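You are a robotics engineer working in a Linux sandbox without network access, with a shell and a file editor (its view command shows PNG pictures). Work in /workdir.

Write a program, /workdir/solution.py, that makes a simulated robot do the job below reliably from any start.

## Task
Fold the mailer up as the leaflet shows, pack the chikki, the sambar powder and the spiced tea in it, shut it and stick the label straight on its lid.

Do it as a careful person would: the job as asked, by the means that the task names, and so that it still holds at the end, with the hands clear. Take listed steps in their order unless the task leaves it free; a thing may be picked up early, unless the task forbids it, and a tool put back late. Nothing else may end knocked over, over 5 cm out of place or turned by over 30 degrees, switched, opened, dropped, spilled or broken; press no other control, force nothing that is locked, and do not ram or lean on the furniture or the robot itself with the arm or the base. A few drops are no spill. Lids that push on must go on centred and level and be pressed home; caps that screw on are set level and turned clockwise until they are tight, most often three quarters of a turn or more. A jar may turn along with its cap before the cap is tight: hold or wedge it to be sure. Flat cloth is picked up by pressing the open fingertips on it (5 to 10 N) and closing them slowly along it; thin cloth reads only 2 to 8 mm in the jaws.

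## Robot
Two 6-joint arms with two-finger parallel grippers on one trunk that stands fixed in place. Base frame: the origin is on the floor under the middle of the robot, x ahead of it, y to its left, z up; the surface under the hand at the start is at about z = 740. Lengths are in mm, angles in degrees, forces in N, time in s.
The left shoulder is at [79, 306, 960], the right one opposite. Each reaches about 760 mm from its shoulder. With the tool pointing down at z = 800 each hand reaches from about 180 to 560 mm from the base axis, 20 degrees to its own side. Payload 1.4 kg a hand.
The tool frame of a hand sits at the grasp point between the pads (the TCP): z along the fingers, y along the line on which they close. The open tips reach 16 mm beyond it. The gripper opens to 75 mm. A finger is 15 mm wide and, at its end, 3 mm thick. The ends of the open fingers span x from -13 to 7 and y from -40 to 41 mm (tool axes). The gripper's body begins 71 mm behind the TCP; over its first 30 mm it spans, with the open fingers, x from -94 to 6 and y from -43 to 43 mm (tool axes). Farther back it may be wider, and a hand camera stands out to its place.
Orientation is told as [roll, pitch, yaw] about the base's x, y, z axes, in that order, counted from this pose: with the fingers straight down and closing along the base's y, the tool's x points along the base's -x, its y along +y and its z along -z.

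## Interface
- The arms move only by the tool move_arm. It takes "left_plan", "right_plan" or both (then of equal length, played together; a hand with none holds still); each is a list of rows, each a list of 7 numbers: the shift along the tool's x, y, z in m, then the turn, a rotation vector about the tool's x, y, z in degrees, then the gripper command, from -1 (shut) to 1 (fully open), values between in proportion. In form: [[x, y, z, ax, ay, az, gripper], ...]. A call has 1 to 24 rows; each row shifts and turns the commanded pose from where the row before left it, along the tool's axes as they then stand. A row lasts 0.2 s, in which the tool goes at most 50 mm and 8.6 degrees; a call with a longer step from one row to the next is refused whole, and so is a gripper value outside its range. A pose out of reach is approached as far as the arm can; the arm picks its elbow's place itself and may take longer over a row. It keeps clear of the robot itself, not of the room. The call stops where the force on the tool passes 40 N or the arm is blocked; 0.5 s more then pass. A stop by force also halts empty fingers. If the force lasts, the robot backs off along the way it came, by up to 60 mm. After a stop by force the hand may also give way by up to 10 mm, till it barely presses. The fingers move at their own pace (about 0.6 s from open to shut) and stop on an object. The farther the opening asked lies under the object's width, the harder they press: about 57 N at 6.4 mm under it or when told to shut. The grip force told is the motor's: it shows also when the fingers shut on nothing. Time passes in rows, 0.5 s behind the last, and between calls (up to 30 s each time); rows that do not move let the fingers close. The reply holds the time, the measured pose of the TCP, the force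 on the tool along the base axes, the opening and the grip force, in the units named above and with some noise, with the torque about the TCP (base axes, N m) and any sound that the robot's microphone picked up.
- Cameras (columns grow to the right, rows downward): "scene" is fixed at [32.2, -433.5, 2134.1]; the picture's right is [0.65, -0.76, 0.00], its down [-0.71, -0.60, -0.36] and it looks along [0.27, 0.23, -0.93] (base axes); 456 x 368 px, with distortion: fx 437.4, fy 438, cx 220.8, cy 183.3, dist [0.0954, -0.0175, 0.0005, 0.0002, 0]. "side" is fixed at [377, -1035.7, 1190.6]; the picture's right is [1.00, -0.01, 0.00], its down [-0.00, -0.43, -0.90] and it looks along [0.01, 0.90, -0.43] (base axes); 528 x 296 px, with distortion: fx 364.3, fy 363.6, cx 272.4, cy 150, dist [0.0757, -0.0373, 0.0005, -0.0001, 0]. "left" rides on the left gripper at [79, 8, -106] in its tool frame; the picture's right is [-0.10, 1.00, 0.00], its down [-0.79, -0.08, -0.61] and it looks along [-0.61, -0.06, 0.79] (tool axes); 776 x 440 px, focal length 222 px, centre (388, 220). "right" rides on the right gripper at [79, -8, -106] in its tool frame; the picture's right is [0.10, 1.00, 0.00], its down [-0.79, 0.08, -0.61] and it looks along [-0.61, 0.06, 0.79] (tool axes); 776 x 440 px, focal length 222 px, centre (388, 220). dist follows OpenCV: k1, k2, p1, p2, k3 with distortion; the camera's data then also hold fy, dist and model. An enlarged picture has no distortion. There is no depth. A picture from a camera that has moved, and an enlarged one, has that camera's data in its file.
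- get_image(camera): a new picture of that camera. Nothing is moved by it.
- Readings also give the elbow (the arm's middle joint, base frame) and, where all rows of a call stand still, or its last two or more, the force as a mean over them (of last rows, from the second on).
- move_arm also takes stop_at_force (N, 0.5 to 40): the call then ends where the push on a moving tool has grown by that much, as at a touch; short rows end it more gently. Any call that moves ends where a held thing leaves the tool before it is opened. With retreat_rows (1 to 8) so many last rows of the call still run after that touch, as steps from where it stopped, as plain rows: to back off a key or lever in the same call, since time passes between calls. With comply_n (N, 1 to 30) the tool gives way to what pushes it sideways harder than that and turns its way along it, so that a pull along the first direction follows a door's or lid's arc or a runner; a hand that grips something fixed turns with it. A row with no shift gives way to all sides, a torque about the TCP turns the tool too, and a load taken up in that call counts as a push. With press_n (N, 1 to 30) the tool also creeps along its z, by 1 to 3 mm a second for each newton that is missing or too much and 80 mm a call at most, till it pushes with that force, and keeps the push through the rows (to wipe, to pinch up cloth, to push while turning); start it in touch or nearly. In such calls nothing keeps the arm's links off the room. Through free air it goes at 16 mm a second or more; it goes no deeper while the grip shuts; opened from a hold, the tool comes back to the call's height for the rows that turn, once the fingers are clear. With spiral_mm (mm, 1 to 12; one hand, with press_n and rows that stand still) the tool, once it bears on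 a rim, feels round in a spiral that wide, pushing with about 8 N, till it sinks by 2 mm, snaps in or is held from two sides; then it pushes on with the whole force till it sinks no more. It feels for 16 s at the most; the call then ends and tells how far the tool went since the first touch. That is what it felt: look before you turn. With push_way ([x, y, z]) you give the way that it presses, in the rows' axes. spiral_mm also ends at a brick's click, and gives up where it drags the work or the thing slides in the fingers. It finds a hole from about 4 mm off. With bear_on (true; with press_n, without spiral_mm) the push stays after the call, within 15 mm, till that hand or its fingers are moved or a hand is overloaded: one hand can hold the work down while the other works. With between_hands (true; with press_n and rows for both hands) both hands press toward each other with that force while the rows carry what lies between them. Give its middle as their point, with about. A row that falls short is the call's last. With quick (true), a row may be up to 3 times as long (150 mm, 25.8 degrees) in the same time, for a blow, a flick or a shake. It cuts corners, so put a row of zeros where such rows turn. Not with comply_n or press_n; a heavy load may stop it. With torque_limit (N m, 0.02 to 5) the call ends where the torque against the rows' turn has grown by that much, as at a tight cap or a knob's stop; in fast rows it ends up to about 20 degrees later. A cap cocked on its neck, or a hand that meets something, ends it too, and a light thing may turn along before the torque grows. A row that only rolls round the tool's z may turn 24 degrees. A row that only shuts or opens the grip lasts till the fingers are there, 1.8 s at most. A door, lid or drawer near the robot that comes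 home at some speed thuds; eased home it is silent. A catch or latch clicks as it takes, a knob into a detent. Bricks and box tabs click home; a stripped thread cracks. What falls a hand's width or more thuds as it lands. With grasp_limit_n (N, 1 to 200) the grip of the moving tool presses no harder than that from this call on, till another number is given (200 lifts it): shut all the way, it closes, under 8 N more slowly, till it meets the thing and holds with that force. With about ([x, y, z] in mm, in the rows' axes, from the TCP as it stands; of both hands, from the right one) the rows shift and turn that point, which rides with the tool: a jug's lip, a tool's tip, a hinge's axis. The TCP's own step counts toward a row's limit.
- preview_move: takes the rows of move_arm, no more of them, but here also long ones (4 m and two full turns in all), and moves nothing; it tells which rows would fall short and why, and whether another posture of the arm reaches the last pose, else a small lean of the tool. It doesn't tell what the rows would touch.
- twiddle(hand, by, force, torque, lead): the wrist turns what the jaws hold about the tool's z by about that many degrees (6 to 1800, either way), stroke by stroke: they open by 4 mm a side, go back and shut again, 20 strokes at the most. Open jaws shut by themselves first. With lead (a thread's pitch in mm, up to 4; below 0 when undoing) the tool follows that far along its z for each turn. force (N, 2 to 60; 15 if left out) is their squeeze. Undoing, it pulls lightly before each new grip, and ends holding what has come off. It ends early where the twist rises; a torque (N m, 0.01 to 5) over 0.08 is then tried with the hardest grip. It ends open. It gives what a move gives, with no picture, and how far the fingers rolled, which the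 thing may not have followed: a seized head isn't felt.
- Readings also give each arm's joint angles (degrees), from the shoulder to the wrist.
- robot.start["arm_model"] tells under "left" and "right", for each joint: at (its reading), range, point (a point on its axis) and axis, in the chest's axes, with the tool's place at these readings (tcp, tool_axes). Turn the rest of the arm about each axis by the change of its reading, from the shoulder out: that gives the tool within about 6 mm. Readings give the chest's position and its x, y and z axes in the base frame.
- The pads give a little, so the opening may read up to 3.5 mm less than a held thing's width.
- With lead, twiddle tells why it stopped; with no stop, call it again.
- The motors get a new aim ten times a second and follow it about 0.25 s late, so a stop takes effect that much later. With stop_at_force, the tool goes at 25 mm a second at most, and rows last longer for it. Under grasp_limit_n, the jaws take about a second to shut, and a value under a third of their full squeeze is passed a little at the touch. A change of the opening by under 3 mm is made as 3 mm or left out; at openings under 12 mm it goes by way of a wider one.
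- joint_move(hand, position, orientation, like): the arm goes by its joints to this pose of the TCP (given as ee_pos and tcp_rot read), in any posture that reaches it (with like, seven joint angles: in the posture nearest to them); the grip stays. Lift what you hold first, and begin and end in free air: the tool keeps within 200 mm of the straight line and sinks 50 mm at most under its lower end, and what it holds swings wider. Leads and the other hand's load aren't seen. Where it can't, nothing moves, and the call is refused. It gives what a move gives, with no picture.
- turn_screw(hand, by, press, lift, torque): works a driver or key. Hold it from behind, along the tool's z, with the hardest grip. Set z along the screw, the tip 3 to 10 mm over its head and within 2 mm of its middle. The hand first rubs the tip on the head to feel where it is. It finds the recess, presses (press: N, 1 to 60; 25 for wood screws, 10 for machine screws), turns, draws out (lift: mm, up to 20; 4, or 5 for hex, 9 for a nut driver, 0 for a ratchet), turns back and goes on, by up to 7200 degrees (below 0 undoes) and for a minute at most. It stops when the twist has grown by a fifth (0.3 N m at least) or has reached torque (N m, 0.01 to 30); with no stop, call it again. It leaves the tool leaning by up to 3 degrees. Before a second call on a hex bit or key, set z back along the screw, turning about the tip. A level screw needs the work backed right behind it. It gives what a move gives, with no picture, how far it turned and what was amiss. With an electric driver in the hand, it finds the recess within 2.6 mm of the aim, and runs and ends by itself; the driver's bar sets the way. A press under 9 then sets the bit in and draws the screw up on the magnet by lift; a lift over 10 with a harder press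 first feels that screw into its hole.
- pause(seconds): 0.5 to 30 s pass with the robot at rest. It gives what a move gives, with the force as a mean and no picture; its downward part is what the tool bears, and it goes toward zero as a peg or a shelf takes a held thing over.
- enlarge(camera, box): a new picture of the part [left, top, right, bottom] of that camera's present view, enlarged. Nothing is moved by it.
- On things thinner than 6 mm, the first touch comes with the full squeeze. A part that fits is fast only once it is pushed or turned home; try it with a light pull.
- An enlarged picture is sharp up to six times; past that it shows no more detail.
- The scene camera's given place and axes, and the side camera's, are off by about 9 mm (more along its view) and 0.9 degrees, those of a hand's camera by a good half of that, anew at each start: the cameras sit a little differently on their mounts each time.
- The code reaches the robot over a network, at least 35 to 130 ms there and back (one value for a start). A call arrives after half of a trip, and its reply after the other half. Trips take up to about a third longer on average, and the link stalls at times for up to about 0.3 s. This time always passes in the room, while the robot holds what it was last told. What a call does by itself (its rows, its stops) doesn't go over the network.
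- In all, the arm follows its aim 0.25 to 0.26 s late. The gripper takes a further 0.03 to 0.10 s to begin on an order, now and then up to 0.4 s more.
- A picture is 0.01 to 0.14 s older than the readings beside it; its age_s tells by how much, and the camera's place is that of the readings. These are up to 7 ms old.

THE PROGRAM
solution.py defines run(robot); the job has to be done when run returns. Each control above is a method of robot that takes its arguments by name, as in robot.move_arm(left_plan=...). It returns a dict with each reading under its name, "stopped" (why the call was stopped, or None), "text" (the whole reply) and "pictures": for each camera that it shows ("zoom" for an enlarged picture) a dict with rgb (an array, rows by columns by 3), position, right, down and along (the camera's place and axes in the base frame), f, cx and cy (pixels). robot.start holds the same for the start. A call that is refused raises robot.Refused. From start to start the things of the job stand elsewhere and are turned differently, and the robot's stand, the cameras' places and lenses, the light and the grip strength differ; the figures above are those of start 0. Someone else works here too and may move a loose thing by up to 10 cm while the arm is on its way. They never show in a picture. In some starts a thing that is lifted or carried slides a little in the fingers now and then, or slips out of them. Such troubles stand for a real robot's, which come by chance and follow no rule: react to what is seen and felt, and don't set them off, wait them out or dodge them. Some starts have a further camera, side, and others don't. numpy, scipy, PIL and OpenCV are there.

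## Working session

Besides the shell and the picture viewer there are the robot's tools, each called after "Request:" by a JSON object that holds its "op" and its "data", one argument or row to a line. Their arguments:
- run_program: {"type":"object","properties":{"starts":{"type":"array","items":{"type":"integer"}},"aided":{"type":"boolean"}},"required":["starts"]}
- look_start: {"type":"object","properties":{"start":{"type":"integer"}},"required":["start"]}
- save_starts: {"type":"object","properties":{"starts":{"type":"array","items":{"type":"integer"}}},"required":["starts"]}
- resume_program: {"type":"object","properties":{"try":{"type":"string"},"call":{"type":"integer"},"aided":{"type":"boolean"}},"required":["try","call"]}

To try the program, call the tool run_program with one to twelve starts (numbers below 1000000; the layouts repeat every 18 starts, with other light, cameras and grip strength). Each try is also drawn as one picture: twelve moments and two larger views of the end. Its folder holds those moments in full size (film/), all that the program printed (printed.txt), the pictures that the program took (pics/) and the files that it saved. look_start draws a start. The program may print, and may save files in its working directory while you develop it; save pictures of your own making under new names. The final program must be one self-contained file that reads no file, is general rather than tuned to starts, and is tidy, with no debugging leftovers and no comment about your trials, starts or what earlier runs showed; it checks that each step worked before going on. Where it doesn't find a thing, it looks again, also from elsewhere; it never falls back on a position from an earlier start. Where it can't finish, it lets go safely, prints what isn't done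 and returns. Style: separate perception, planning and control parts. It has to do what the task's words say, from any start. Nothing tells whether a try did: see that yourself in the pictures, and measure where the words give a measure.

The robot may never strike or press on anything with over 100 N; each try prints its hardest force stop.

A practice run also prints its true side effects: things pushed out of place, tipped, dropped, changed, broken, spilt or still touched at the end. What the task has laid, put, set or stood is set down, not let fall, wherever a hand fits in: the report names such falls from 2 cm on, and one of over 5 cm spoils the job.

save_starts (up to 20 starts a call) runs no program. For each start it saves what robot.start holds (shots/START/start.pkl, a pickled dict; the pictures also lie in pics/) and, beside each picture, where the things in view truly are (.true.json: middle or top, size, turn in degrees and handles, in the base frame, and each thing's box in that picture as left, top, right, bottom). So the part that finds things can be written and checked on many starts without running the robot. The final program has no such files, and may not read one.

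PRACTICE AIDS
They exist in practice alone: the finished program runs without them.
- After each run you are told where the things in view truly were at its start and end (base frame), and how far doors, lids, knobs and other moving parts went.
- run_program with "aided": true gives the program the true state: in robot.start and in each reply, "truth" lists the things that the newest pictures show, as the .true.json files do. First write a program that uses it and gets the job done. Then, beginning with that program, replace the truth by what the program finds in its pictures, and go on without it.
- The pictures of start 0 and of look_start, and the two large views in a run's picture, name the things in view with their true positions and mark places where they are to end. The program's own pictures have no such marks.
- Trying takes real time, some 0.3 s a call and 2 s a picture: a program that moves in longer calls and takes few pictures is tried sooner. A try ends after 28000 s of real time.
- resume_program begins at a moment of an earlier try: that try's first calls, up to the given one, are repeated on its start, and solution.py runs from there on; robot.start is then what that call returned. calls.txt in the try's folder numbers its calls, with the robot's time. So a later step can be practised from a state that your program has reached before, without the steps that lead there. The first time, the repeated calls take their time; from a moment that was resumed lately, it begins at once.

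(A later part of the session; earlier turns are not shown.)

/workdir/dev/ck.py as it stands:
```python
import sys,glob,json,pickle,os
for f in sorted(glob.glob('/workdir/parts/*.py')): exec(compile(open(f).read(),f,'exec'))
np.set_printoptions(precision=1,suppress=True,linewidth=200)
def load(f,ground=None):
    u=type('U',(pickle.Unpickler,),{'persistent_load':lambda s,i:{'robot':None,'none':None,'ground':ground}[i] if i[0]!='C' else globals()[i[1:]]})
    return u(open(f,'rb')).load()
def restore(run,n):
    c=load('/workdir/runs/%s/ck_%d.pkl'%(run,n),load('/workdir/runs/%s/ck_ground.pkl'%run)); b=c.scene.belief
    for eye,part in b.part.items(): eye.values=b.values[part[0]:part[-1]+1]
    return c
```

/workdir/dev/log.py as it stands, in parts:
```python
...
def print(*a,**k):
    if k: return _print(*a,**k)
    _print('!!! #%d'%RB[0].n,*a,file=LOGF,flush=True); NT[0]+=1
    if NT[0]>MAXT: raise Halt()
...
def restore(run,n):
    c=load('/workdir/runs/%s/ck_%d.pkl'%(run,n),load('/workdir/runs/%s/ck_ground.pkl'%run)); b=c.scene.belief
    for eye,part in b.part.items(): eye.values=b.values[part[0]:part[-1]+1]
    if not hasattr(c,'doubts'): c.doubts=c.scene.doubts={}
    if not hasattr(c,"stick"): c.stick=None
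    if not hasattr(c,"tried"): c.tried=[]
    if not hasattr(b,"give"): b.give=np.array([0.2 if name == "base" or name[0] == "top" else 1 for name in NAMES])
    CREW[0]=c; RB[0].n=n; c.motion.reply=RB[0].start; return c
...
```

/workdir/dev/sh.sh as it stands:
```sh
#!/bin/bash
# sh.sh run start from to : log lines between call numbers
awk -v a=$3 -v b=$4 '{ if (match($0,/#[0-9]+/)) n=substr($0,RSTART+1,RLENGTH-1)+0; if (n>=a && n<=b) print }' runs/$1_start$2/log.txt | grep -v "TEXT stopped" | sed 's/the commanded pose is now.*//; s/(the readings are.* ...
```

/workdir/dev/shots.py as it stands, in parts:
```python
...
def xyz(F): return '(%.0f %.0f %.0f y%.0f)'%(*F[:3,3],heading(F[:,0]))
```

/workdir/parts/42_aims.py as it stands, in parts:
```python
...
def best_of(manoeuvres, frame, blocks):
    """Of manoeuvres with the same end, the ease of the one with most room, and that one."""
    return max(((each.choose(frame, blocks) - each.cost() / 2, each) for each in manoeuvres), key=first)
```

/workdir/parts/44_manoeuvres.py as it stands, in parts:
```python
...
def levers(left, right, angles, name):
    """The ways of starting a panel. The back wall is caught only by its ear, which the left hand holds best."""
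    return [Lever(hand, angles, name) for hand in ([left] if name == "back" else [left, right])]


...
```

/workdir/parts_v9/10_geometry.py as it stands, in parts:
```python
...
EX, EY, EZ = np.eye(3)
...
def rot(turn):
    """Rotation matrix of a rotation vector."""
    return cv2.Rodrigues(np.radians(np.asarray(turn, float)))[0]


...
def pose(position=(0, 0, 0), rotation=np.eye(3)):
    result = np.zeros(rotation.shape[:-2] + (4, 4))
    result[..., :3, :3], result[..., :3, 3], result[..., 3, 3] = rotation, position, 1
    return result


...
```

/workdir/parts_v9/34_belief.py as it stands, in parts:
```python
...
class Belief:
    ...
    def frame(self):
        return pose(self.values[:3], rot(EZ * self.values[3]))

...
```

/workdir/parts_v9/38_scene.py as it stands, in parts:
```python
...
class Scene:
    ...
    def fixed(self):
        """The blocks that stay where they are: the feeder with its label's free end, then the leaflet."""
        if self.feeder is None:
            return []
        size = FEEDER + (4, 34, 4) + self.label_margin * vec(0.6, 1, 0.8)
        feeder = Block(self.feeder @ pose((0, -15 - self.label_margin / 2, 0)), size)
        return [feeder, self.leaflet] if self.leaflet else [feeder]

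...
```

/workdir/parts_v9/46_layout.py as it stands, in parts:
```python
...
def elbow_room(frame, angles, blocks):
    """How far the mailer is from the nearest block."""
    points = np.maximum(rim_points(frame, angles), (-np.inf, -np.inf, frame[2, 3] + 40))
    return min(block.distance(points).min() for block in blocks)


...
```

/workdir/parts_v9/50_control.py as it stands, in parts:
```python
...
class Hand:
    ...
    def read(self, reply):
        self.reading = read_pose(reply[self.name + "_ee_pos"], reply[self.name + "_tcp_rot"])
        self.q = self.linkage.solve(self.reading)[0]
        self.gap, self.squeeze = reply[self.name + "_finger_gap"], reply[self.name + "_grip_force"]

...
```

```bash
cd /workdir && W=220 dev/sh.sh 097 86 0 58 | grep -v 'park\|route\| go '; sed -n 140,260p parts/46_layout*.py
```

```text
GROUP B
== #0 t0 cpu1 survey
 #4 look L True q0.73/415 d [-26.2 145.6 -3.9] E(265 7 -83) T(255 18 -88 t0) 
 #4 look R True q0.79/391 d [12.7 23.5 -1.8] E(249 14 -87) T(255 18 -88 t0) 
 #8 look L True q0.83/233 d [2.3 -2.9 -0.9] E(248 16 -87) T(255 18 -88 t0) 
 #8 look R True q0.85/223 d [-4.2 -0.5 -0.1] E(246 15 -87) T(255 18 -88 t0) 
 find True sambar powder (357 334 66) sambar T(368 337 751 y66 t0)
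 find True chikki (301 -396 9) chikki T(308 -394 749 y10 t0)
 find True spiced tea (556 -397 166) spiced T(561 -397 751 y-14 t0)
== #8 t8 cpu5 calibrate L
 #10 look L True q0.84/254 d [-3.1 5.1 -1.8] E(244 17 -87) T(255 18 -88 t0) 
 #12 look L True q0.86/224 d [-0.5 1.3 0.1] E(244 16 -87) T(255 18 -88 t0) 
 #14 look L True q0.80/289 d [-2. -0.2 -0.6] E(244 16 -87) T(255 18 -88 t0) 
 -> E(244 17 -87) T(255 18 -88 t0) 
== #15 t27 cpu8 calibrate R
 #17 look R True q0.84/248 d [3.6 2.8 -1.7] E(242 16 -87) T(255 18 -88 t0) 
 #19 look R True q0.89/214 d [0.7 -1.7 0.] E(243 16 -87) T(255 18 -88 t0) 
 #21 look R True q0.72/289 d [0.8 -0.1 0.7] E(243 16 -87) T(255 18 -88 t0) 
 -> E(243 16 -87) T(255 18 -88 t0) 
 find True sambar powder (355 336 67) sambar T(368 337 751 y66 t0)
 find True chikki (296 -397 9) chikki T(308 -394 749 y10 t0)
 find True spiced tea (550 -397 -10) spiced T(561 -397 751 y-14 t0)
 -> E(243 16 -87) T(255 18 -88 t0) 
 things sambar(355 336 67) sambar T(368 337 751 y66 t0) chikki(296 -397 9) chikki T(308 -394 749 y10 t0) spiced(550 -397 -10) spiced T(561 -397 751 y-14 t0) feeder (450 -257 -109) label T(458 -254 777 y-110 t0) edge (186
 place (335 80 -75) LiftBaL 0.35 PushOvR 0.35 LeverR 0.49
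 plan_shove ('(335 80 -75)', [(array([-112., 126.]), 't0>-180,c180'), (array([112., 126.]), 't12>-30,c-40')])
== #22 t42 cpu15 pick_up sambar powder 
 carry L 1.30 (0,0,0,25,0,(-428 142 114)) 3.9table 4.3J4 3.6t2 3.2J4
 #24 look L None q0.00/0 d [0. 0. 0.] E(243 16 -87) T(255 18 -88 t0) 
 sharpen True (356 339 65) sambar T(368 337 751 y66 t0)
 #27 grip 47.5
 -> sambar T(371 341 812 y65 t0) chikki T(308 -394 749 y10 t0) spiced T(561 -397 751 y-14 t0)
== #28 t62 cpu18 set_down
 -> sambar T(376 448 751 y26 t0) chikki T(308 -394 749 y10 t0) spiced T(561 -397 751 y-14 t0)
 #34 look L True q0.78/45 d [2.1 0.3 -0.2] E(242 16 -87) T(255 18 -88 t0) 
 find True sambar powder (362 447 26) sambar T(376 448 751 y26 t0)
== #34 t73 cpu18 shove 
 #37 look L True q0.87/290 d [-1.1 -0.5 -0.] E(243 15 -88) T(255 18 -88 t0) 
 #38 look R True q0.86/316 d [0.3 0.1 -0.2] E(243 15 -88) T(255 18 -88 t0) 
 #44 look L True q0.87/314 d [-6. 12.5 -0.1] E(333 66 -72) T(344 66 -73 t0) 
 #45 look R True q0.89/289 d [-2.3 -3.4 -2.2] E(334 66 -72) T(344 66 -73 t0) 
 -> E(334 66 -72) T(344 66 -73 t0) 
== #45 t91 cpu20 start_panel i+
 place (304 81 -68)
 plan_shove ('(304 81 -68)', [(array([-156. , 65.5]), 't0>-180,c180'), (array([156. , 65.5]), 't0>-180,c-160')])
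== #45 t91 cpu25 shove 
 #48 look L True q0.89/253 d [0. 0. 0.1] E(334 66 -72) T(344 66 -73 t0) 
 #49 look R True q0.93/184 d [-2.5 1.8 -0.2] E(334 66 -72) T(344 66 -73 t0) 
 #55 look L True q0.87/274 d [-10.5 -11.4 0.1] E(313 76 -69) T(325 75 -69 t0) 
 #56 look R True q0.94/215 d [1.2 0.3 -0.1] E(313 76 -69) T(325 75 -69 t0) 
 -> E(313 76 -69) T(325 75 -69 t0) 
 choose Lever R 0.74 (1,0,0) 
 #58 look R True q0.92/232 d [-1.4 1.1 0.3] E(312 76 -69) T(325 75 -69 t0) 
        if missing > 0.02 or forces.sum() > 2.5:
            return False
    return True


def plan_shove(hands, frame, goal, ground, blocks):
    """The two hands' parts in the shove that gets the flat blank nearest to a goal; None if there is none."""
    shifts = [(0, 0, 0)] + [vec(cosd(way), sind(way), 0) * far for far in (25, 55) for way in range(0, 360, 45)]
    ends = [shifted(blend(frame, goal, part), shift) for part in (1, 0.75, 0.55, 0.4, 0.25) for shift in shifts]
    wanted = min(elbow_room(frame, FLAT, blocks) - 1, elbow_room(goal, FLAT, blocks) - 1, 10)
    for end in sorted(ends, key=lambda each: remoteness(each, goal)):
        move, way = inverse(frame) @ end, [blend(frame, end, part) for part in (0, 0.25, 0.5, 0.75, 1)]
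        if (abs(heading(move[:, 0])) > 62 or remoteness(end, goal) > 0.9 * remoteness(frame, goal)
                or min(elbow_room(each, FLAT, blocks) for each in way) < wanted):
            continue
        usable = [index for index, (spot, _) in enumerate(NOTCHES)
                  if min(ground.inside(apply(each, spot)) for each in way) > 25]
        pairs = [pair for pair in itertools.permutations(usable, 2) if can_push([NOTCHES[i] for i in pair], move)]
        nudges = {(hand, i): Nudge(hand, NOTCHES[i], move) for pair in pairs for hand, i in zip(hands, pair)}
        eases = {key: nudge.choose(frame, blocks) - nudge.cost() for key, nudge in nudges.items()}
        for pair in sorted(pairs, key=lambda pair: -min(eases[key] for key in zip(hands, pair)))[:4]:
            one, other = (nudges[key] for key in zip(hands, pair))
            if min(one.choose(frame, blocks), other.choose(frame, blocks, one.sweep(frame))) > 0.45:
                return one, other
    return None


def needed_ground(ground, frames, angles, balls):
    """How far each cell of the table is from what the mailer and the arms need of it near the top."""
    taken = np.zeros(ground.bare.shape, np.uint8)
    low = balls[..., 2] - RADII < ground.level + 38
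    spots = [(centre, radius + 10) for centre, radius in zip(balls[low], np.broadcast_to(RADII, low.shape)[low])]
    for frame in frames:
        points = np.vstack([rim_points(frame, angles), apply(frame, BLANK.inside[::3])])
        spots += [(point, 16) for point in points]
    for centre, radius in spots:
        cv2.circle(taken, ground.cell(centre)[::-1].tolist(), int(radius / ground.CELL + 0.5), 1, -1)
    return cv2.distanceTransform(1 - taken, cv2.DIST_L2, 5) * ground.CELL


def spare_spots(ground, free, hand, blocks):
    """Poses for a carton on bare table that isn't needed, where this hand reaches it well."""
    reach = ground.points - hand.linkage.foot * (1, 1, 0)
    room = np.min([free - 12, ground.bare - 12, *(block.distance(ground.points + EZ * 5) - 30 for block in blocks)], 0)
    comfort = (np.abs(np.linalg.norm(reach[..., :2], axis=-1) - 340) + 0.3 * np.abs(reach[..., 1])
               + 20 * np.maximum(50 - room, 0) + 5 * np.maximum(260 - ground.points[..., 0], 0))
    spots = []
    for _ in range(3):
        cell = np.unravel_index(comfort.argmin(), comfort.shape)
        spots += [pose(ground.points[cell] + EZ, rot(EZ * (heading(reach[cell]) + turn))) for turn in (0, 180)]
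        comfort[np.linalg.norm(ground.points - ground.points[cell], axis=-1) < 40] = np.inf
    return spots
```

View /workdir/runs/097_start86/film.png

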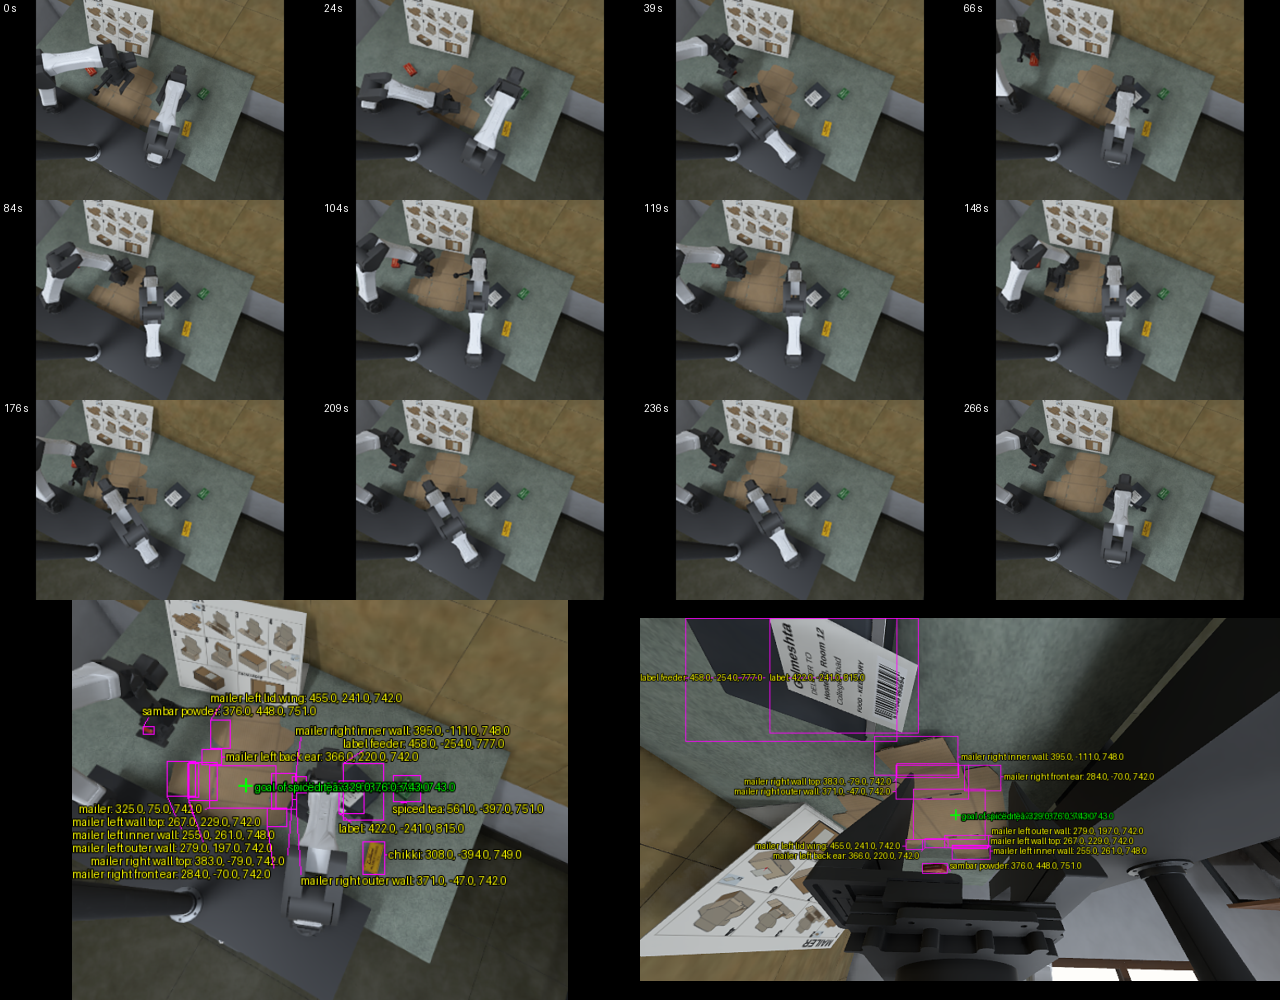

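```bash
cd /workdir && cat parts/60_things*.py
```

```text
# ============================================================================
# Control: finding things, moving cartons, and bringing the mailer to its place
# ============================================================================

def survey(crew):
    """Finds the mailer and the other things, from further views as long as one is missing."""
    scene, shots, missing = crew.scene, [], ["mailer"]
    for view in VIEWS:
        new = crew.overview(*view)
        if "mailer" in missing and not scene.seek_mailer(new, np.r_[-180:180:4], 350):
            continue
        for shot in new if shots else ():
            scene.fit(shot)
        shots += new
        missing = scene.find_things(shots, CARTONS) if len(shots) > 2 else ["things"]
        if not missing:
            break
    require(not missing, "not found: " + ", ".join(missing))
    for hand in crew.hands:
        calibrate(crew, hand)
    scene.find_things(shots, CARTONS)
    scene.surveyed = True


def calibrate(crew, hand):
    """Looks at the blank from several postures, from which the arm's own errors come out."""
    foot, shots = hand.linkage.foot * (1, 1, 0), []
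    toward = crew.frame[:3, 3] * (1, 1, 0) - foot
    spot = foot + unit(toward) * min(np.linalg.norm(toward), 420) + EZ * crew.frame[2, 3]
    for height, pitch, lean, turn in ((55, 0, 0, 0), (80, 0, -25, -90), (80, -25, 15, -30)):
        rotation = (rot(EZ * (heading(toward) + 45 * hand.sign)) @ rot(EY * pitch) @ rot(EX * lean * hand.sign)
                    @ rot(EZ * turn * hand.sign))
        crew.swing(hand, crew.local(Aim(spot + EZ * height, rotation @ FINGERS_DOWN, 75)))
        crew.scene.look(hand)
        shots.append(crew.scene.shot)
    crew.scene.learn_fingertips(hand, shots)
    crew.park(hand)


def seek_carton(crew, name):
    """Finds a carton that has been dropped or moved."""
    for view in VIEWS:
        if crew.scene.find_carton([shot.colours() for shot in crew.overview(*view)], name, tumbled=True):
            return
    raise Unfinished(f"finding the {name}")


def seek_feeder(crew):
    scene = crew.scene
    for view in VIEWS:
        frame, share = scene.ground.feeder([shot.colours() for shot in crew.overview(*view)])
        if share > 0.35:
            scene.feeder = frame
            return


def plan_carry(crew, name, choices):
    """How to take a carton to the first of some choices that there is room for, or else to the one with most.

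    A choice is a function that gives, for a hand, the poses in the mailer's frame where it may set the carton down.
    """
    block, found = crew.scene.cartons[name], []
    for targets in choices:
        ways = [Carry(hand, crew.angles, block.size, crew.local(block.frame), targets(hand)) for hand in crew.hands]
        found.append(best_of(ways, crew.frame, crew.scene.neighbours(name)))
        if found[-1][0] > 0.35:
            break
    ease, carry = max(found, key=first)
    require(ease > -0.5, "no hand reaches it")
    return carry


def spare_targets(crew, name, free):
    """The choice of setting a carton down where the table is free."""
    scene = crew.scene
    return lambda hand: [crew.local(spot) for spot in spare_spots(scene.ground, free, hand, scene.blocks(but=name))]


def pick_up(crew, name, choices):
    scene, confirmed = crew.scene, False
    for _ in range(3):
        block, carry = scene.cartons[name], plan_carry(crew, name, choices)
        hand = carry.hand
        crew.release(crew.other(hand))
        crew.make_way(crew.other(hand), carry.sweep(crew.frame))
        crew.swing(hand, carry.take(carry.source, 55).but(gap=75))
        scene.look(hand)
        if not scene.sharpen_carton(name) and not confirmed:
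            seek_carton(crew, name)
            require(name in scene.cartons, "it lies in the box already")
            confirmed = np.linalg.norm((scene.cartons[name].frame - block.frame)[:3, 3]) < 20
        elif remoteness(block.frame, scene.cartons[name].frame) < 40:
            break
    else:
        raise Trouble("it keeps moving")
    source = crew.local(scene.cartons[name].frame)
    crew.go(hand, carry.take(source, 28), gain=0.8)
    crew.go(hand, carry.take(source), gain=0.5, step=15)
    del scene.cartons[name]
    crew.grip(hand, carry.take(source).but(gap=0), block.size[1] - 8, rows=6, grasp_limit_n=28)
    require(hand.gap < block.size[1] + 6, "the fingers aren't on its sides")
    hand.load, crew.carry = carry.load(), carry
    crew.go(hand, *[carry.take(source, up).but(gap=0) for up in (10, 60)])


def set_down(crew):
    carry, hand, in_box = crew.carry, crew.carry.hand, within_box(crew.carry.target)
    crew.swing(hand, carry.put(0, 95 if in_box else 55))
    if in_box:
        crew.look(hand)
        crew.go(hand, carry.put(0, 70), gain=0.8)
    require(hand.gap > carry.size[1] - 8, "it has slipped out")
    crew.go(hand, carry.put(0, 28), gain=0.8, step=20)
    crew.go(hand, carry.put(0), step=8, may_stop=True)
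    hand.load, free = None, crew.here(hand).but(gap=hand.gap + 6)
    crew.go(hand, *[free] * 4, free.backed(18), step=8, may_stop=True)
    crew.go(hand, free.backed(30), free.but(gap=free.gap - 10).backed(60), free.backed(100), grasp_limit_n=200)


def move_carton(crew, name, *choices):
    """Carries a carton to a target, from wherever it is now, and sees where it has come to lie."""
    scene = crew.scene
    try:
        if crew.carry is None:
            if name not in scene.cartons:
                return seek_carton(crew, name)
            pick_up(crew, name, choices)
        hand, target = crew.carry.hand, crew.carry.target
        set_down(crew)
    finally:
        if crew.carry and (crew.carry.hand.load is None or crew.carry.hand.gap < crew.carry.size[1] - 8):
            crew.carry.hand.load = crew.carry = None
    scene.expect({}, 0)
    scene.look(hand)
    if not scene.find_carton([scene.shot.colours()], name, (crew.frame @ target)[:3, 3]):
        seek_carton(crew, name)


def clear_ground(crew, frames, balls):
    """Moves aside the cartons that lie where the mailer is to go, or the arms."""
    scene, ground = crew.scene, crew.scene.ground
    free = needed_ground(ground, frames, crew.angles, np.concatenate([balls, crew.needed]))
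    for name in [name for name in CARTONS if name not in {*scene.packed, *crew.immovable}]:
        def clear():
            block = scene.cartons.get(name)
            cells = block and ground.cell(apply(block.frame, CORNERS * block.size))
            return name in scene.packed or (block is not None and free[tuple(cells.T)].min() > 0)

        crew.ensure(f"moving the {name} aside", clear, lambda: move_carton(crew, name, spare_targets(crew, name, free)),
                    4, lambda: crew.carry is None)
        if not clear():
            crew.immovable.add(name)


def shove(crew, nudges):
    """Both hands push the flat blank along by its notches."""
    move = nudges[0].move
    for each in nudges:
        crew.swing(each.hand, each.aim(0, 16, 50))
    before = crew.frame.copy()
    for hand in crew.hands:
        crew.look(hand)
    require(remoteness(before, crew.frame) < 25, "the mailer has moved")
    for each in nudges:
        crew.go(each.hand, each.aim(0, 16, 10), gain=0.8)
    crew.together({each.hand: [each.aim(0, 16), each.aim(0, 16).pressing(3)] for each in nudges}, step=10)
    parts, ways = np.linspace(0, 1, 2 + int(remoteness(np.eye(4), move) / 10)), {}
    for each in nudges:
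        aims = [each.aim(0, 16)] + [each.aim(part) for part in parts]
        ahead = [unit(b.place - a.place + 1e-6) for a, b in zip(aims, aims[1:])]
        ways[each.hand] = [aim.but(push=1.5 * way - 3 * EZ) for aim, way in zip(aims, ahead + ahead[-1:])]
    try:
        crew.together(ways)
        crew.together({each.hand: [each.aim(1, 0, 2), each.aim(1, 4, 12), each.aim(1, 4, 70)] for each in nudges})
    finally:
        crew.scene.place_mailer(crew.frame @ move, 12, 4)
    for hand in crew.hands:
        crew.look(hand)


def drag(crew, grip, goal):
    """One hand pulls the mailer along by a wall."""
    hand, base = grip.hand, crew.angles["base"]
    crew.engage(grip)
    crew.park(crew.other(hand), np.concatenate([grip.sweep(crew.frame), grip.sweep(goal)]), [goal])
    crew.take_hold(grip, 1)
    aim, move = crew.here(hand).pressing(1), crew.local(goal)
    for parts in (np.linspace(0, 1, 6)[1:], [1]):
        crew.go(hand, *[aim.into(blend(np.eye(4), move, part)) for part in parts], step=15, gain=vec(0.8, 0.8, 0))
    crew.scene.place_mailer(goal, 6, 2)
    crew.release(hand)
    crew.scene.expect({name: crew.before[name] for name in ("base", "front")}, 3 + abs(base) / 4)
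    crew.look(hand)


def bring_nearer(crew):
    """Gets the mailer nearer to its place, in the way that its present shape allows."""
    scene, goal = crew.scene, crew.place
    way = [blend(crew.frame, goal, part) for part in np.linspace(0, 1, 6)]
    if crew.angles["front"] < 60:
        nudges = plan_shove(crew.hands, crew.frame, goal, scene.ground, scene.fixed())
        require(nudges, "there is no way to shove it")
        way += [crew.frame @ blend(np.eye(4), nudges[0].move, part) for part in (0.5, 1)]
        before = crew.frame.copy()
        clear_ground(crew, way, np.concatenate([each.sweep(crew.frame) for each in nudges]))
        require(remoteness(before, crew.frame) < 25, "the mailer has moved")
        shove(crew, nudges)
    else:
        grips = [WallGrip(hand, crew.angles) for hand in crew.hands if rolled(crew.angles, -hand.sign)]
        grips = grips or [Straddle(hand, crew.angles) for hand in crew.hands]
        grip = max(grips, key=lambda each: min(each.choose(frame, scene.fixed()) for frame in (goal, crew.frame)))
        clear_ground(crew, way, grip.sweep(crew.frame))
        drag(crew, grip, goal)


def move_for(crew, steps, bearable):
    """Brings the mailer to where some steps have room, and clears the cartons out of their way."""
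    scene = crew.scene
    crew.place = choose_place(steps, crew.frame.copy(), crew.angles, scene.ground, scene.fixed(), crew.depth, bearable)
    sweeps = [best_of(each, crew.place, scene.fixed())[1].sweep(crew.place) for each in steps]
    crew.needed = np.concatenate(sweeps + [crew.needed] * (len(steps) == 1))
    crew.ensure("bringing the mailer within reach", lambda: remoteness(crew.frame, crew.place) < 22,
                lambda: bring_nearer(crew), 4, lambda: True)
    clear_ground(crew, [crew.frame], crew.needed)


def make_room(crew, *manoeuvres):
    """Of manoeuvres with the same end, the one with most room, once the mailer lies where there is enough."""
    move_for(crew, [manoeuvres], 0.45)
    return best_of(manoeuvres, crew.frame, crew.scene.blocks())[1]
```

```bash
cd /workdir && grep things runs/097_start86/log.txt | cut -c150-400; grep -h 'things' runs/09[367]*/log.txt | sed 's/.*feeder (/feeder (/; s/label T([^)]*)//' | sort -u -k1,3 | head -40; cat > /tmp/a86.py <<'E'
exec(open('dev/shots.py').read())
import time
c=restore('097_start86',76); sc=c.scene
print([ (xyz(b.frame),b.size) for b in sc.fixed()], xyz(sc.ground.edge))
steps=[levers(*c.hands,c.angles,'front')]
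def P_(p): return pose((*p[:2],c.frame[2,3]),rot(EZ*p[2]))
t=time.time()
for yaw in (-105,-90,-75,-60,-45):
    print('yaw',yaw)
    for x in (310,325,340,355,370):
        row=[]
        for y in (0,40,80,120,160):
            F=P_((x,y,yaw)); er=elbow_room(F,c.angles,sc.fixed())
            row.append('%4d/%5.2f'%(er,best_of(steps[0],F,sc.fixed())[0]))
        print(x,'  '.join(row))
print(time.time()-t)
E
python3 /tmp/a86.py
```

```text
 y-14 t0) feeder (450 -257 -109) label  T(458 -254 777 y-110 t0) edge (186 0 2) leaflet (623 259 14)
feeder (448 -255 -107) label  T(458 -254 777 y-110 t0) edge (150 0 0) leaflet (623 259 14)
feeder (450 -257 -109) label  T(458 -254 777 y-110 t0) edge (186 0 2) leaflet (623 259 14)
feeder (462 -288 -80) label  T(455 -297 777 y-82 t0) edge (150 0 0) leaflet (725 244 2)
feeder (463 -289 -80) label  T(455 -296 777 y-82 t0) edge (150 0 0) leaflet (728 244 2)
feeder (465 -289 -81) label  T(455 -296 777 y-82 t0) edge (150 0 0) leaflet (722 247 2)
feeder (529 -238 -92) label  T(533 -248 777 y-94 t0) edge (150 0 0) leaflet (701 35 -2)
feeder (530 -239 -93) label  T(533 -248 777 y-94 t0) edge (150 0 0) leaflet (704 27 0)
feeder (531 -149 -121) label  T(535 -152 777 y-121 t0) edge (210 0 1) leaflet (756 225 4)
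feeder (533 -149 -120) label  T(535 -152 777 y-121 t0) edge (213 0 0) leaflet (757 226 2)
feeder (553 -193 -97) label  T(569 -190 777 y-98 t0) edge (201 0 0) leaflet (756 277 2)
feeder (554 -192 -96) label  T(569 -190 777 y-98 t0) edge (201 0 0) leaflet (758 285 0)
feeder (574 -215 -69) label  T(577 -233 777 y-72 t0) edge (150 0 0) leaflet (653 276 4)
feeder (575 -215 -69) label  T(576 -233 777 y-72 t0) edge (150 0 0) leaflet (651 279 4)
feeder (576 -213 -98) label  T(567 -217 777 y-99 t0) edge (225 0 0) leaflet (763 189 4)
feeder (577 -212 -96) label  T(567 -217 777 y-99 t0) edge (225 0 0) leaflet (764 183 4)
feeder (584 -237 -81) label  T(595 -228 777 y-80 t0) edge (255 0 -1) leaflet (795 160 2)
feeder (584 -301 -73) label  T(581 -300 777 y-74 t0) edge (222 0 0) leaflet (771 -31 -2)
feeder (584 -388 -85) label  T(589 -395 777 y-90 t0) edge (213 0 0) leaflet (758 81 0)
feeder (586 -235 -78) label  T(595 -228 777 y-80 t0) edge (258 0 -1) leaflet (795 163 2)
feeder (586 -301 -73) label  T(581 -300 777 y-74 t0) edge (222 0 0) leaflet (770 -31 -2)
feeder (588 -391 -88) label  T(589 -395 777 y-90 t0) edge (216 0 0) leaflet (763 88 -2)
feeder (596 -130 -63) label  T(585 -145 777 y-65 t0) edge (225 0 1) leaflet (743 318 4)
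feeder (597 -128 -62) label  T(585 -145 777 y-65 t0) edge (225 0 1) leaflet (742 318 4)
feeder (597 -130 -64) label  T(584 -145 777 y-65 t0) edge (225 0 1) leaflet (742 318 4)
feeder (600 -354 -82) label  T(598 -342 777 y-82 t0) edge (222 0 -1) leaflet (763 94 2)
feeder (605 -307 -76) label  T(614 -310 777 y-78 t0) edge (255 0 0) leaflet (763 136 10)
feeder (606 -309 -78) label  T(614 -310 777 y-78 t0) edge (258 0 0) leaflet (764 133 10)
feeder (615 -174 -84) label  T(607 -169 777 y-84 t0) edge (270 0 0) leaflet (803 184 6)
feeder (625 -88 -125)  edge (216 0 -1) leaflet (752 322 -2)
feeder (626 -89 -127)  edge (216 0 -1) leaflet (752 300 0)
feeder (639 -289 -72)  edge (261 0 1) leaflet (797 15 4)
feeder (639 -291 -71) label  T(637 -302 777 y-73 t0) edge (261 0 1) leaflet (797 18 4)
feeder (710 -238 -94)  edge (321 0 -2) leaflet (854 135 0)
feeder (732 -187 -105)  edge (279 0 1) leaflet (830 317 2)
[('(431 -250 742 y-109)', array([130., 156.,  85.])), ('(623 259 721 y14)', array([120. , 447.8, 320. ]))] (186 0 742 y2)
yaw -105
310    0/-0.11    27/ 0.69    18/ 0.94     8/ 0.94     0/ 0.93
325    1/ 0.57    13/ 0.57     4/ 1.23    -4/ 1.30   -13/ 1.30
340    0/ 0.88     0/ 1.23    -9/ 1.23   -18/ 1.30   -27/ 1.30
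355    2/ 1.30    -5/ 1.30   -22/ 1.29   -32/ 1.30   -41/ 1.30
370   -7/ 1.30   -12/ 1.30   -36/ 1.23   -45/ 1.30   -54/ 1.30
yaw -90
310   -4/-0.57     8/-0.57     6/-0.39    -2/-0.39   -11/-0.39
325  -18/ 0.49    -5/ 0.49    -7/ 0.49   -16/ 0.48   -25/ 0.48
340  -33/ 1.17   -11/ 1.17   -20/ 1.17   -30/ 1.17   -39/ 1.17
355  -40/ 1.23   -25/ 1.30   -34/ 1.30   -43/ 1.30   -52/ 1.30
370  -40/ 1.09   -39/ 1.17   -48/ 1.30   -57/ 1.30   -58/ 1.30
yaw -75
310  -36/ 0.52    -8/-0.22    10/-0.11     1/-0.09    -7/-0.09
325  -39/ 0.57    -9/ 0.57    -3/ 0.59   -12/ 0.57   -21/ 0.10
340  -37/ 0.97   -10/ 0.90   -16/ 0.86   -25/ 0.86   -34/ 0.86
355  -40/ 1.30   -21/ 1.30   -30/ 1.30   -39/ 1.30   -48/ 1.30
370  -40/ 1.30   -34/ 1.30   -44/ 1.30   -53/ 1.30   -59/ 1.30
yaw -60
310  -35/ 1.03   -12/ 0.74     6/ 0.66    -2/ 0.22   -11/-0.40
325  -39/ 0.94    -8/ 0.51    -7/ 0.42   -16/ 0.42   -25/ 0.42
340  -40/ 0.74   -11/ 0.77   -21/ 0.77   -30/ 0.77   -39/ 0.77
355  -36/ 0.83   -25/ 0.83   -34/ 0.83   -43/ 0.83   -52/ 0.83
370  -31/ 1.30   -39/ 1.30   -48/ 1.30   -57/ 1.30   -59/ 1.30
yaw -45
310   -9/ 0.74    27/ 0.43    20/ 0.43    11/ 0.43     2/ 0.43
325   -5/ 0.75    16/ 0.75     7/ 0.75    -1/ 0.75   -11/ 0.75
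340   -1/ 0.77     2/ 0.77    -6/ 0.77   -15/ 0.77   -24/ 0.77
355   -9/ 0.77   -11/ 0.77   -20/ 0.77   -29/ 0.77   -38/ 0.77
370  -15/ 0.90   -24/ 0.90   -33/ 0.90   -42/ 0.90   -52/ 0.90
1.9836583137512207
```

```bash
cd /workdir && cat parts/46_layout.py && cat /tmp/a86.py; cat dev/shots.py dev/ed.py
```

```text
# ============================================================================
# Planning: where on the table the work is done, and how things get there
# ============================================================================

AHEAD = pose((370, 0, 0), rot(EZ * -90))  # square before the robot, where most steps have room
FLAT = dict.fromkeys(NAMES, 0.0)
STARTED = {**FLAT, "front": 13, ("inner", 1): 14, ("inner", -1): 14}
FRONT_UP = {**STARTED, "front": 84, "back": 16, "lid": -16}
WALLS_UP = {**FLAT, **dict.fromkeys(walls(1) + walls(-1) + ["back"], 90)}
LID_UP = {**WALLS_UP, "lid": 3}
WINGS_IN = {**LID_UP, ("wing", 1): 90, ("wing", -1): 90}


def foresee_front_and_back(left, right):
    """The steps that fold these walls, each as the manoeuvres that can do it, with the mailer as it will then be."""
    starts = [levers(left, right, FLAT, name) for name in ("front", "back", ("inner", 1), ("inner", -1))]
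    return [[LiftBack(left, FRONT_UP), LiftBack(right, FRONT_UP)], [PushOver(right, STARTED)],
            [Straddle(left, FRONT_UP), Straddle(right, FRONT_UP)], *starts]


def foresee_sides(left, right, angles):
    """Likewise the steps that fold the ears and the side walls, from these angles on."""
    found, folded = [], {**angles, **dict.fromkeys(ears(1) + ears(-1), 80)}
    for hand in (left, right):
        side = -hand.sign
        found += [EarFold(hand, dict(angles), name) for name in ears(side)]
        found += [Scoop(hand, folded), Roll(hand, {**folded, **strip_shape(side, 52, 16, 14)})]
    return [[each] for each in found + [EarGrip(left, folded, ("back ear", -1))]]


def foresee_lid(left, right, angles):
    """Likewise the steps that close the lid."""
    found = [Shut(right, {**WINGS_IN, "flap": 66}), LidFold(right, WINGS_IN, "flap")]
    for hand in (left, right):
        wing = "wing", -hand.sign
        found += [WingRoll(hand, {**LID_UP, wing: 62}), LidFold(hand, LID_UP, wing)]
    return [[LidRaise(left, dict(angles)), LidRaise(right, dict(angles))]] + [[each] for each in found]


def rim_points(frame, angles):
    """Points along the edges of the mailer's panels."""
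    frames = (frame @ all_placed(angles))[BLANK.panel[::4]]
    return np.einsum("nij,nj->ni", frames[:, :3, :3], BLANK.points[::4]) + frames[:, :3, 3]


def elbow_room(frame, angles, blocks):
    """How far the mailer is from the nearest block."""
    points = np.maximum(rim_points(frame, angles), (-np.inf, -np.inf, frame[2, 3] + 40))
    return min(block.distance(points).min() for block in blocks)


def remoteness(a, b):
    """About how far the mailer's parts go between two poses."""
    change = difference(a, b)
    return np.hypot(np.linalg.norm(change[:2]), 2.6 * change[5])


def choose_place(steps, frame, angles, ground, blocks, depth, bearable):
    """The pose at which these steps have most room; the present one if that is worse by no more than is bearable.

    depth: how far behind the table's edge the middle of the base is to lie.
    """
    def hardship(candidate, limit=np.inf):
        total = (max(depth - ground.inside(apply(candidate, [(-98, 0, 0), (98, 0, 0)])).min(), 0) / 25) ** 2
        total += (max(15 - elbow_room(candidate, angles, blocks), 0) / 15) ** 2
        total += remoteness(frame, candidate) / 1500 + remoteness(AHEAD, candidate) / 500
        for manoeuvres in steps:
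            if total < limit:
                ease = best_of(manoeuvres, candidate, blocks)[0]
                total += max(1 - ease, 0) ** 2 + 4 * max(0.35 - ease, 0)
        return total

    def placed_at(place):
        return pose((*place[:2], frame[2, 3]), rot(EZ * place[2]))

    best, least = vec(*frame[:2, 3], heading(frame[:, 0])), hardship(frame)
    present = least
    if present < bearable + remoteness(AHEAD, frame) / 1000:
        return frame
    for place in itertools.product((350, 390), (20, -40, 80, 140), (-90, -75)):
        total = hardship(placed_at(place), least)
        if total < least:
            best, least = vec(*place), total
    for size in (30, 30, 15, 15):
        for way in np.vstack([np.diag((1, 1, 0.3)), -np.diag((1, 1, 0.3))]):
            total = hardship(placed_at(best + way * size), least)
            if total < least:
                best, least = best + way * size, total
    return frame if present < least + bearable else placed_at(best)


# Corners in the flat blank's outline: where a fingertip sits in each, and the ways it can push there
NOTCHES = [(vec(s * 156, e * 65.5, 0), np.array([(-s, 0, 0), (0, -e, 0)])) for s in SIDES for e in SIDES]
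NOTCHES += [(vec(s * 88.5, 236.5, 0), np.array([(-s, 0, 0), (-0.33 * s, -0.94, 0)])) for s in SIDES]
NOTCHES += [(vec(s * 112, 126, 0), np.array([(-0.57 * s, 0.82, 0), (-0.08 * s, -1, 0)])) for s in SIDES]
NOTCHES += [(vec(0, -116, 0), np.array([(0.7, 0.7, 0), (-0.7, 0.7, 0)]))]


class Nudge(Manoeuvre):
    """A fingertip in a notch of the flat blank, which it pushes along through a move."""

    touched, working = ["table"] + NAMES, 14

    def __init__(self, hand, notch, move):
        super().__init__(hand, FLAT)
        (self.spot, self.ways), self.move = notch, move

    def variants(self):
        return STANCES

    def cost(self):
        return 1.5 * (1 + self.variant[2, 2])

    def place(self, part, back=0):
        return apply(blend(np.eye(4), self.move, part), self.spot - unit(self.ways.sum(0)) * back)

    def aim(self, part, back=0, up=0):
        return touch(self.place(part, back) + EZ * up, self.variant)

    def stages(self):
        return [(Aim(place + EZ * 4, self.variant, 0, (0, 0, 14)), {}) for place in self.places]

    def tabulate(self):
        self.places = [self.place(0, 16), self.place(0.5), self.place(1)]
        return super().tabulate()


def can_push(notches, move):
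    """Whether fingertips in these notches can overcome the blank's friction all through a move."""
    def wrenches(points, forces):
        return np.c_[forces[:, :2], np.cross(points, forces)[:, 2] / 150]

    pushes = np.vstack([wrenches(spot, ways @ rot(EZ * slip)) for spot, ways in notches for slip in (-6, 6)])
    change = difference(np.eye(4), move)
    for part in (0, 1):
        sliding = change[:3] @ rot(change[3:] * part) + np.cross(np.radians(change[3:]), BLANK.inside)
        forces, missing = nnls(pushes.T, wrenches(BLANK.inside, units(sliding)).mean(0))
        if missing > 0.02 or forces.sum() > 2.5:
            return False
    return True


def plan_shove(hands, frame, goal, ground, blocks):
    """The two hands' parts in the shove that gets the flat blank nearest to a goal; None if there is none."""
    shifts = [(0, 0, 0)] + [vec(cosd(way), sind(way), 0) * far for far in (25, 55) for way in range(0, 360, 45)]
    ends = [shifted(blend(frame, goal, part), shift) for part in (1, 0.75, 0.55, 0.4, 0.25) for shift in shifts]
    wanted = min(elbow_room(frame, FLAT, blocks) - 1, elbow_room(goal, FLAT, blocks) - 1, 10)
    for end in sorted(ends, key=lambda each: remoteness(each, goal)):
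        move, way = inverse(frame) @ end, [blend(frame, end, part) for part in (0, 0.25, 0.5, 0.75, 1)]
        if (abs(heading(move[:, 0])) > 62 or remoteness(end, goal) > 0.9 * remoteness(frame, goal)
                or min(elbow_room(each, FLAT, blocks) for each in way) < wanted):
            continue
        usable = [index for index, (spot, _) in enumerate(NOTCHES)
                  if min(ground.inside(apply(each, spot)) for each in way) > 25]
        pairs = [pair for pair in itertools.permutations(usable, 2) if can_push([NOTCHES[i] for i in pair], move)]
        nudges = {(hand, i): Nudge(hand, NOTCHES[i], move) for pair in pairs for hand, i in zip(hands, pair)}
        eases = {key: nudge.choose(frame, blocks) - nudge.cost() for key, nudge in nudges.items()}
        for pair in sorted(pairs, key=lambda pair: -min(eases[key] for key in zip(hands, pair)))[:4]:
            one, other = (nudges[key] for key in zip(hands, pair))
            if min(one.choose(frame, blocks), other.choose(frame, blocks, one.sweep(frame))) > 0.45:
                return one, other
    return None


def needed_ground(ground, frames, angles, balls):
    """How far each cell of the table is from what the mailer and the arms need of it near the top."""
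    taken = np.zeros(ground.bare.shape, np.uint8)
    low = balls[..., 2] - RADII < ground.level + 38
    spots = [(centre, radius + 10) for centre, radius in zip(balls[low], np.broadcast_to(RADII, low.shape)[low])]
    for frame in frames:
        points = np.vstack([rim_points(frame, angles), apply(frame, BLANK.inside[::3])])
        spots += [(point, 16) for point in points]
    for centre, radius in spots:
        cv2.circle(taken, ground.cell(centre)[::-1].tolist(), int(radius / ground.CELL + 0.5), 1, -1)
    return cv2.distanceTransform(1 - taken, cv2.DIST_L2, 5) * ground.CELL


def spare_spots(ground, free, hand, blocks):
    """Poses for a carton on bare table that isn't needed, where this hand reaches it well."""
    reach = ground.points - hand.linkage.foot * (1, 1, 0)
    room = np.min([free - 12, ground.bare - 12, *(block.distance(ground.points + EZ * 5) - 30 for block in blocks)], 0)
    comfort = (np.abs(np.linalg.norm(reach[..., :2], axis=-1) - 340) + 0.3 * np.abs(reach[..., 1])
               + 20 * np.maximum(50 - room, 0) + 5 * np.maximum(260 - ground.points[..., 0], 0))
    spots = []
    for _ in range(3):
        cell = np.unravel_index(comfort.argmin(), comfort.shape)
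        spots += [pose(ground.points[cell] + EZ, rot(EZ * (heading(reach[cell]) + turn))) for turn in (0, 180)]
        comfort[np.linalg.norm(ground.points - ground.points[cell], axis=-1) < 40] = np.inf
    return spots
exec(open('dev/shots.py').read())
import time
c=restore('097_start86',76); sc=c.scene
print([ (xyz(b.frame),b.size) for b in sc.fixed()], xyz(sc.ground.edge))
steps=[levers(*c.hands,c.angles,'front')]
def P_(p): return pose((*p[:2],c.frame[2,3]),rot(EZ*p[2]))
t=time.time()
for yaw in (-105,-90,-75,-60,-45):
    print('yaw',yaw)
    for x in (310,325,340,355,370):
        row=[]
        for y in (0,40,80,120,160):
            F=P_((x,y,yaw)); er=elbow_room(F,c.angles,sc.fixed())
            row.append('%4d/%5.2f'%(er,best_of(steps[0],F,sc.fixed())[0]))
        print(x,'  '.join(row))
print(time.time()-t)
exec(open('dev/ck.py').read())
import re
def replay(run,n):
    """The crew and the shot of look n, with the belief as it was just after."""
    D=pickle.load(open(f'runs/{run}/data.pkl','rb')); i=max(k for k,d in enumerate(D) if d['n']==n); d=D[i]; nx=D[min(i+1,len(D)-1)]
    ck=max(k for k in (int(re.findall(r'ck_(\d+)',f)[0]) for f in glob.glob(f'runs/{run}/ck_[0-9]*.pkl')) if k<=n)
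    c=restore(run,ck); b=c.scene.belief; h=getattr(c,d['cam']); k=c.hands.index(h)
    b.values[:]=d['values']; b.covariance=np.float64(d['cov'])
    for e,p,q,g in zip(c.hands,d['postures'],d['q'],d['gaps']): e.errors.posture,e.q,e.gap=p,q,g
    cam=h.linkage.forward(d['q'][k])@h.errors.mount
    f=min(glob.glob(f'runs/{run}/pics/*_{h.name}.json'),key=lambda f:np.linalg.norm(json.load(open(f))['position']-cam[:3,3]))
    pic=json.load(open(f)); pic['rgb']=cv2.imread(f[:-4]+'png')[...,::-1]
    shot=Shot(pic,h); v=shot.view; iv=inverse(shot.camera())
    for e in c.hands: v.hide(apply(iv,e.balls()),RADII)
    v.table,v.card=d['palettes'][h.name]; c.scene.publish(); c.scene.shot=shot; c.truth=d['truth']; c.guesses=d['guesses']; c.ang=d['ang']
    return c,shot
def xyz(F): return '(%.0f %.0f %.0f y%.0f)'%(*F[:3,3],heading(F[:,0]))
def sub(f,a,b,n=1):
    p='/workdir/'+(f if '/' in f else 'parts/'+[x for x in __import__('os').listdir('/workdir/parts') if x.startswith(f)][0]); s=open(p).read()
    assert s.count(a)>=1,(f,a[:70]); assert n==0 or s.count(a)==n,(f,s.count(a),a[:70]); open(p,'w').write(s.replace(a,b))
def between(f,a,b,new):
    p='/workdir/'+(f if '/' in f else 'parts/'+[x for x in __import__('os').listdir('/workdir/parts') if x.startswith(f)][0]); s=open(p).read()
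    assert s.count(a)==1,(f,s.count(a),a); i=s.index(a); j=s.index(b,i+len(a)) if b else len(s); open(p,'w').write(s[:i]+new+s[j:])
```

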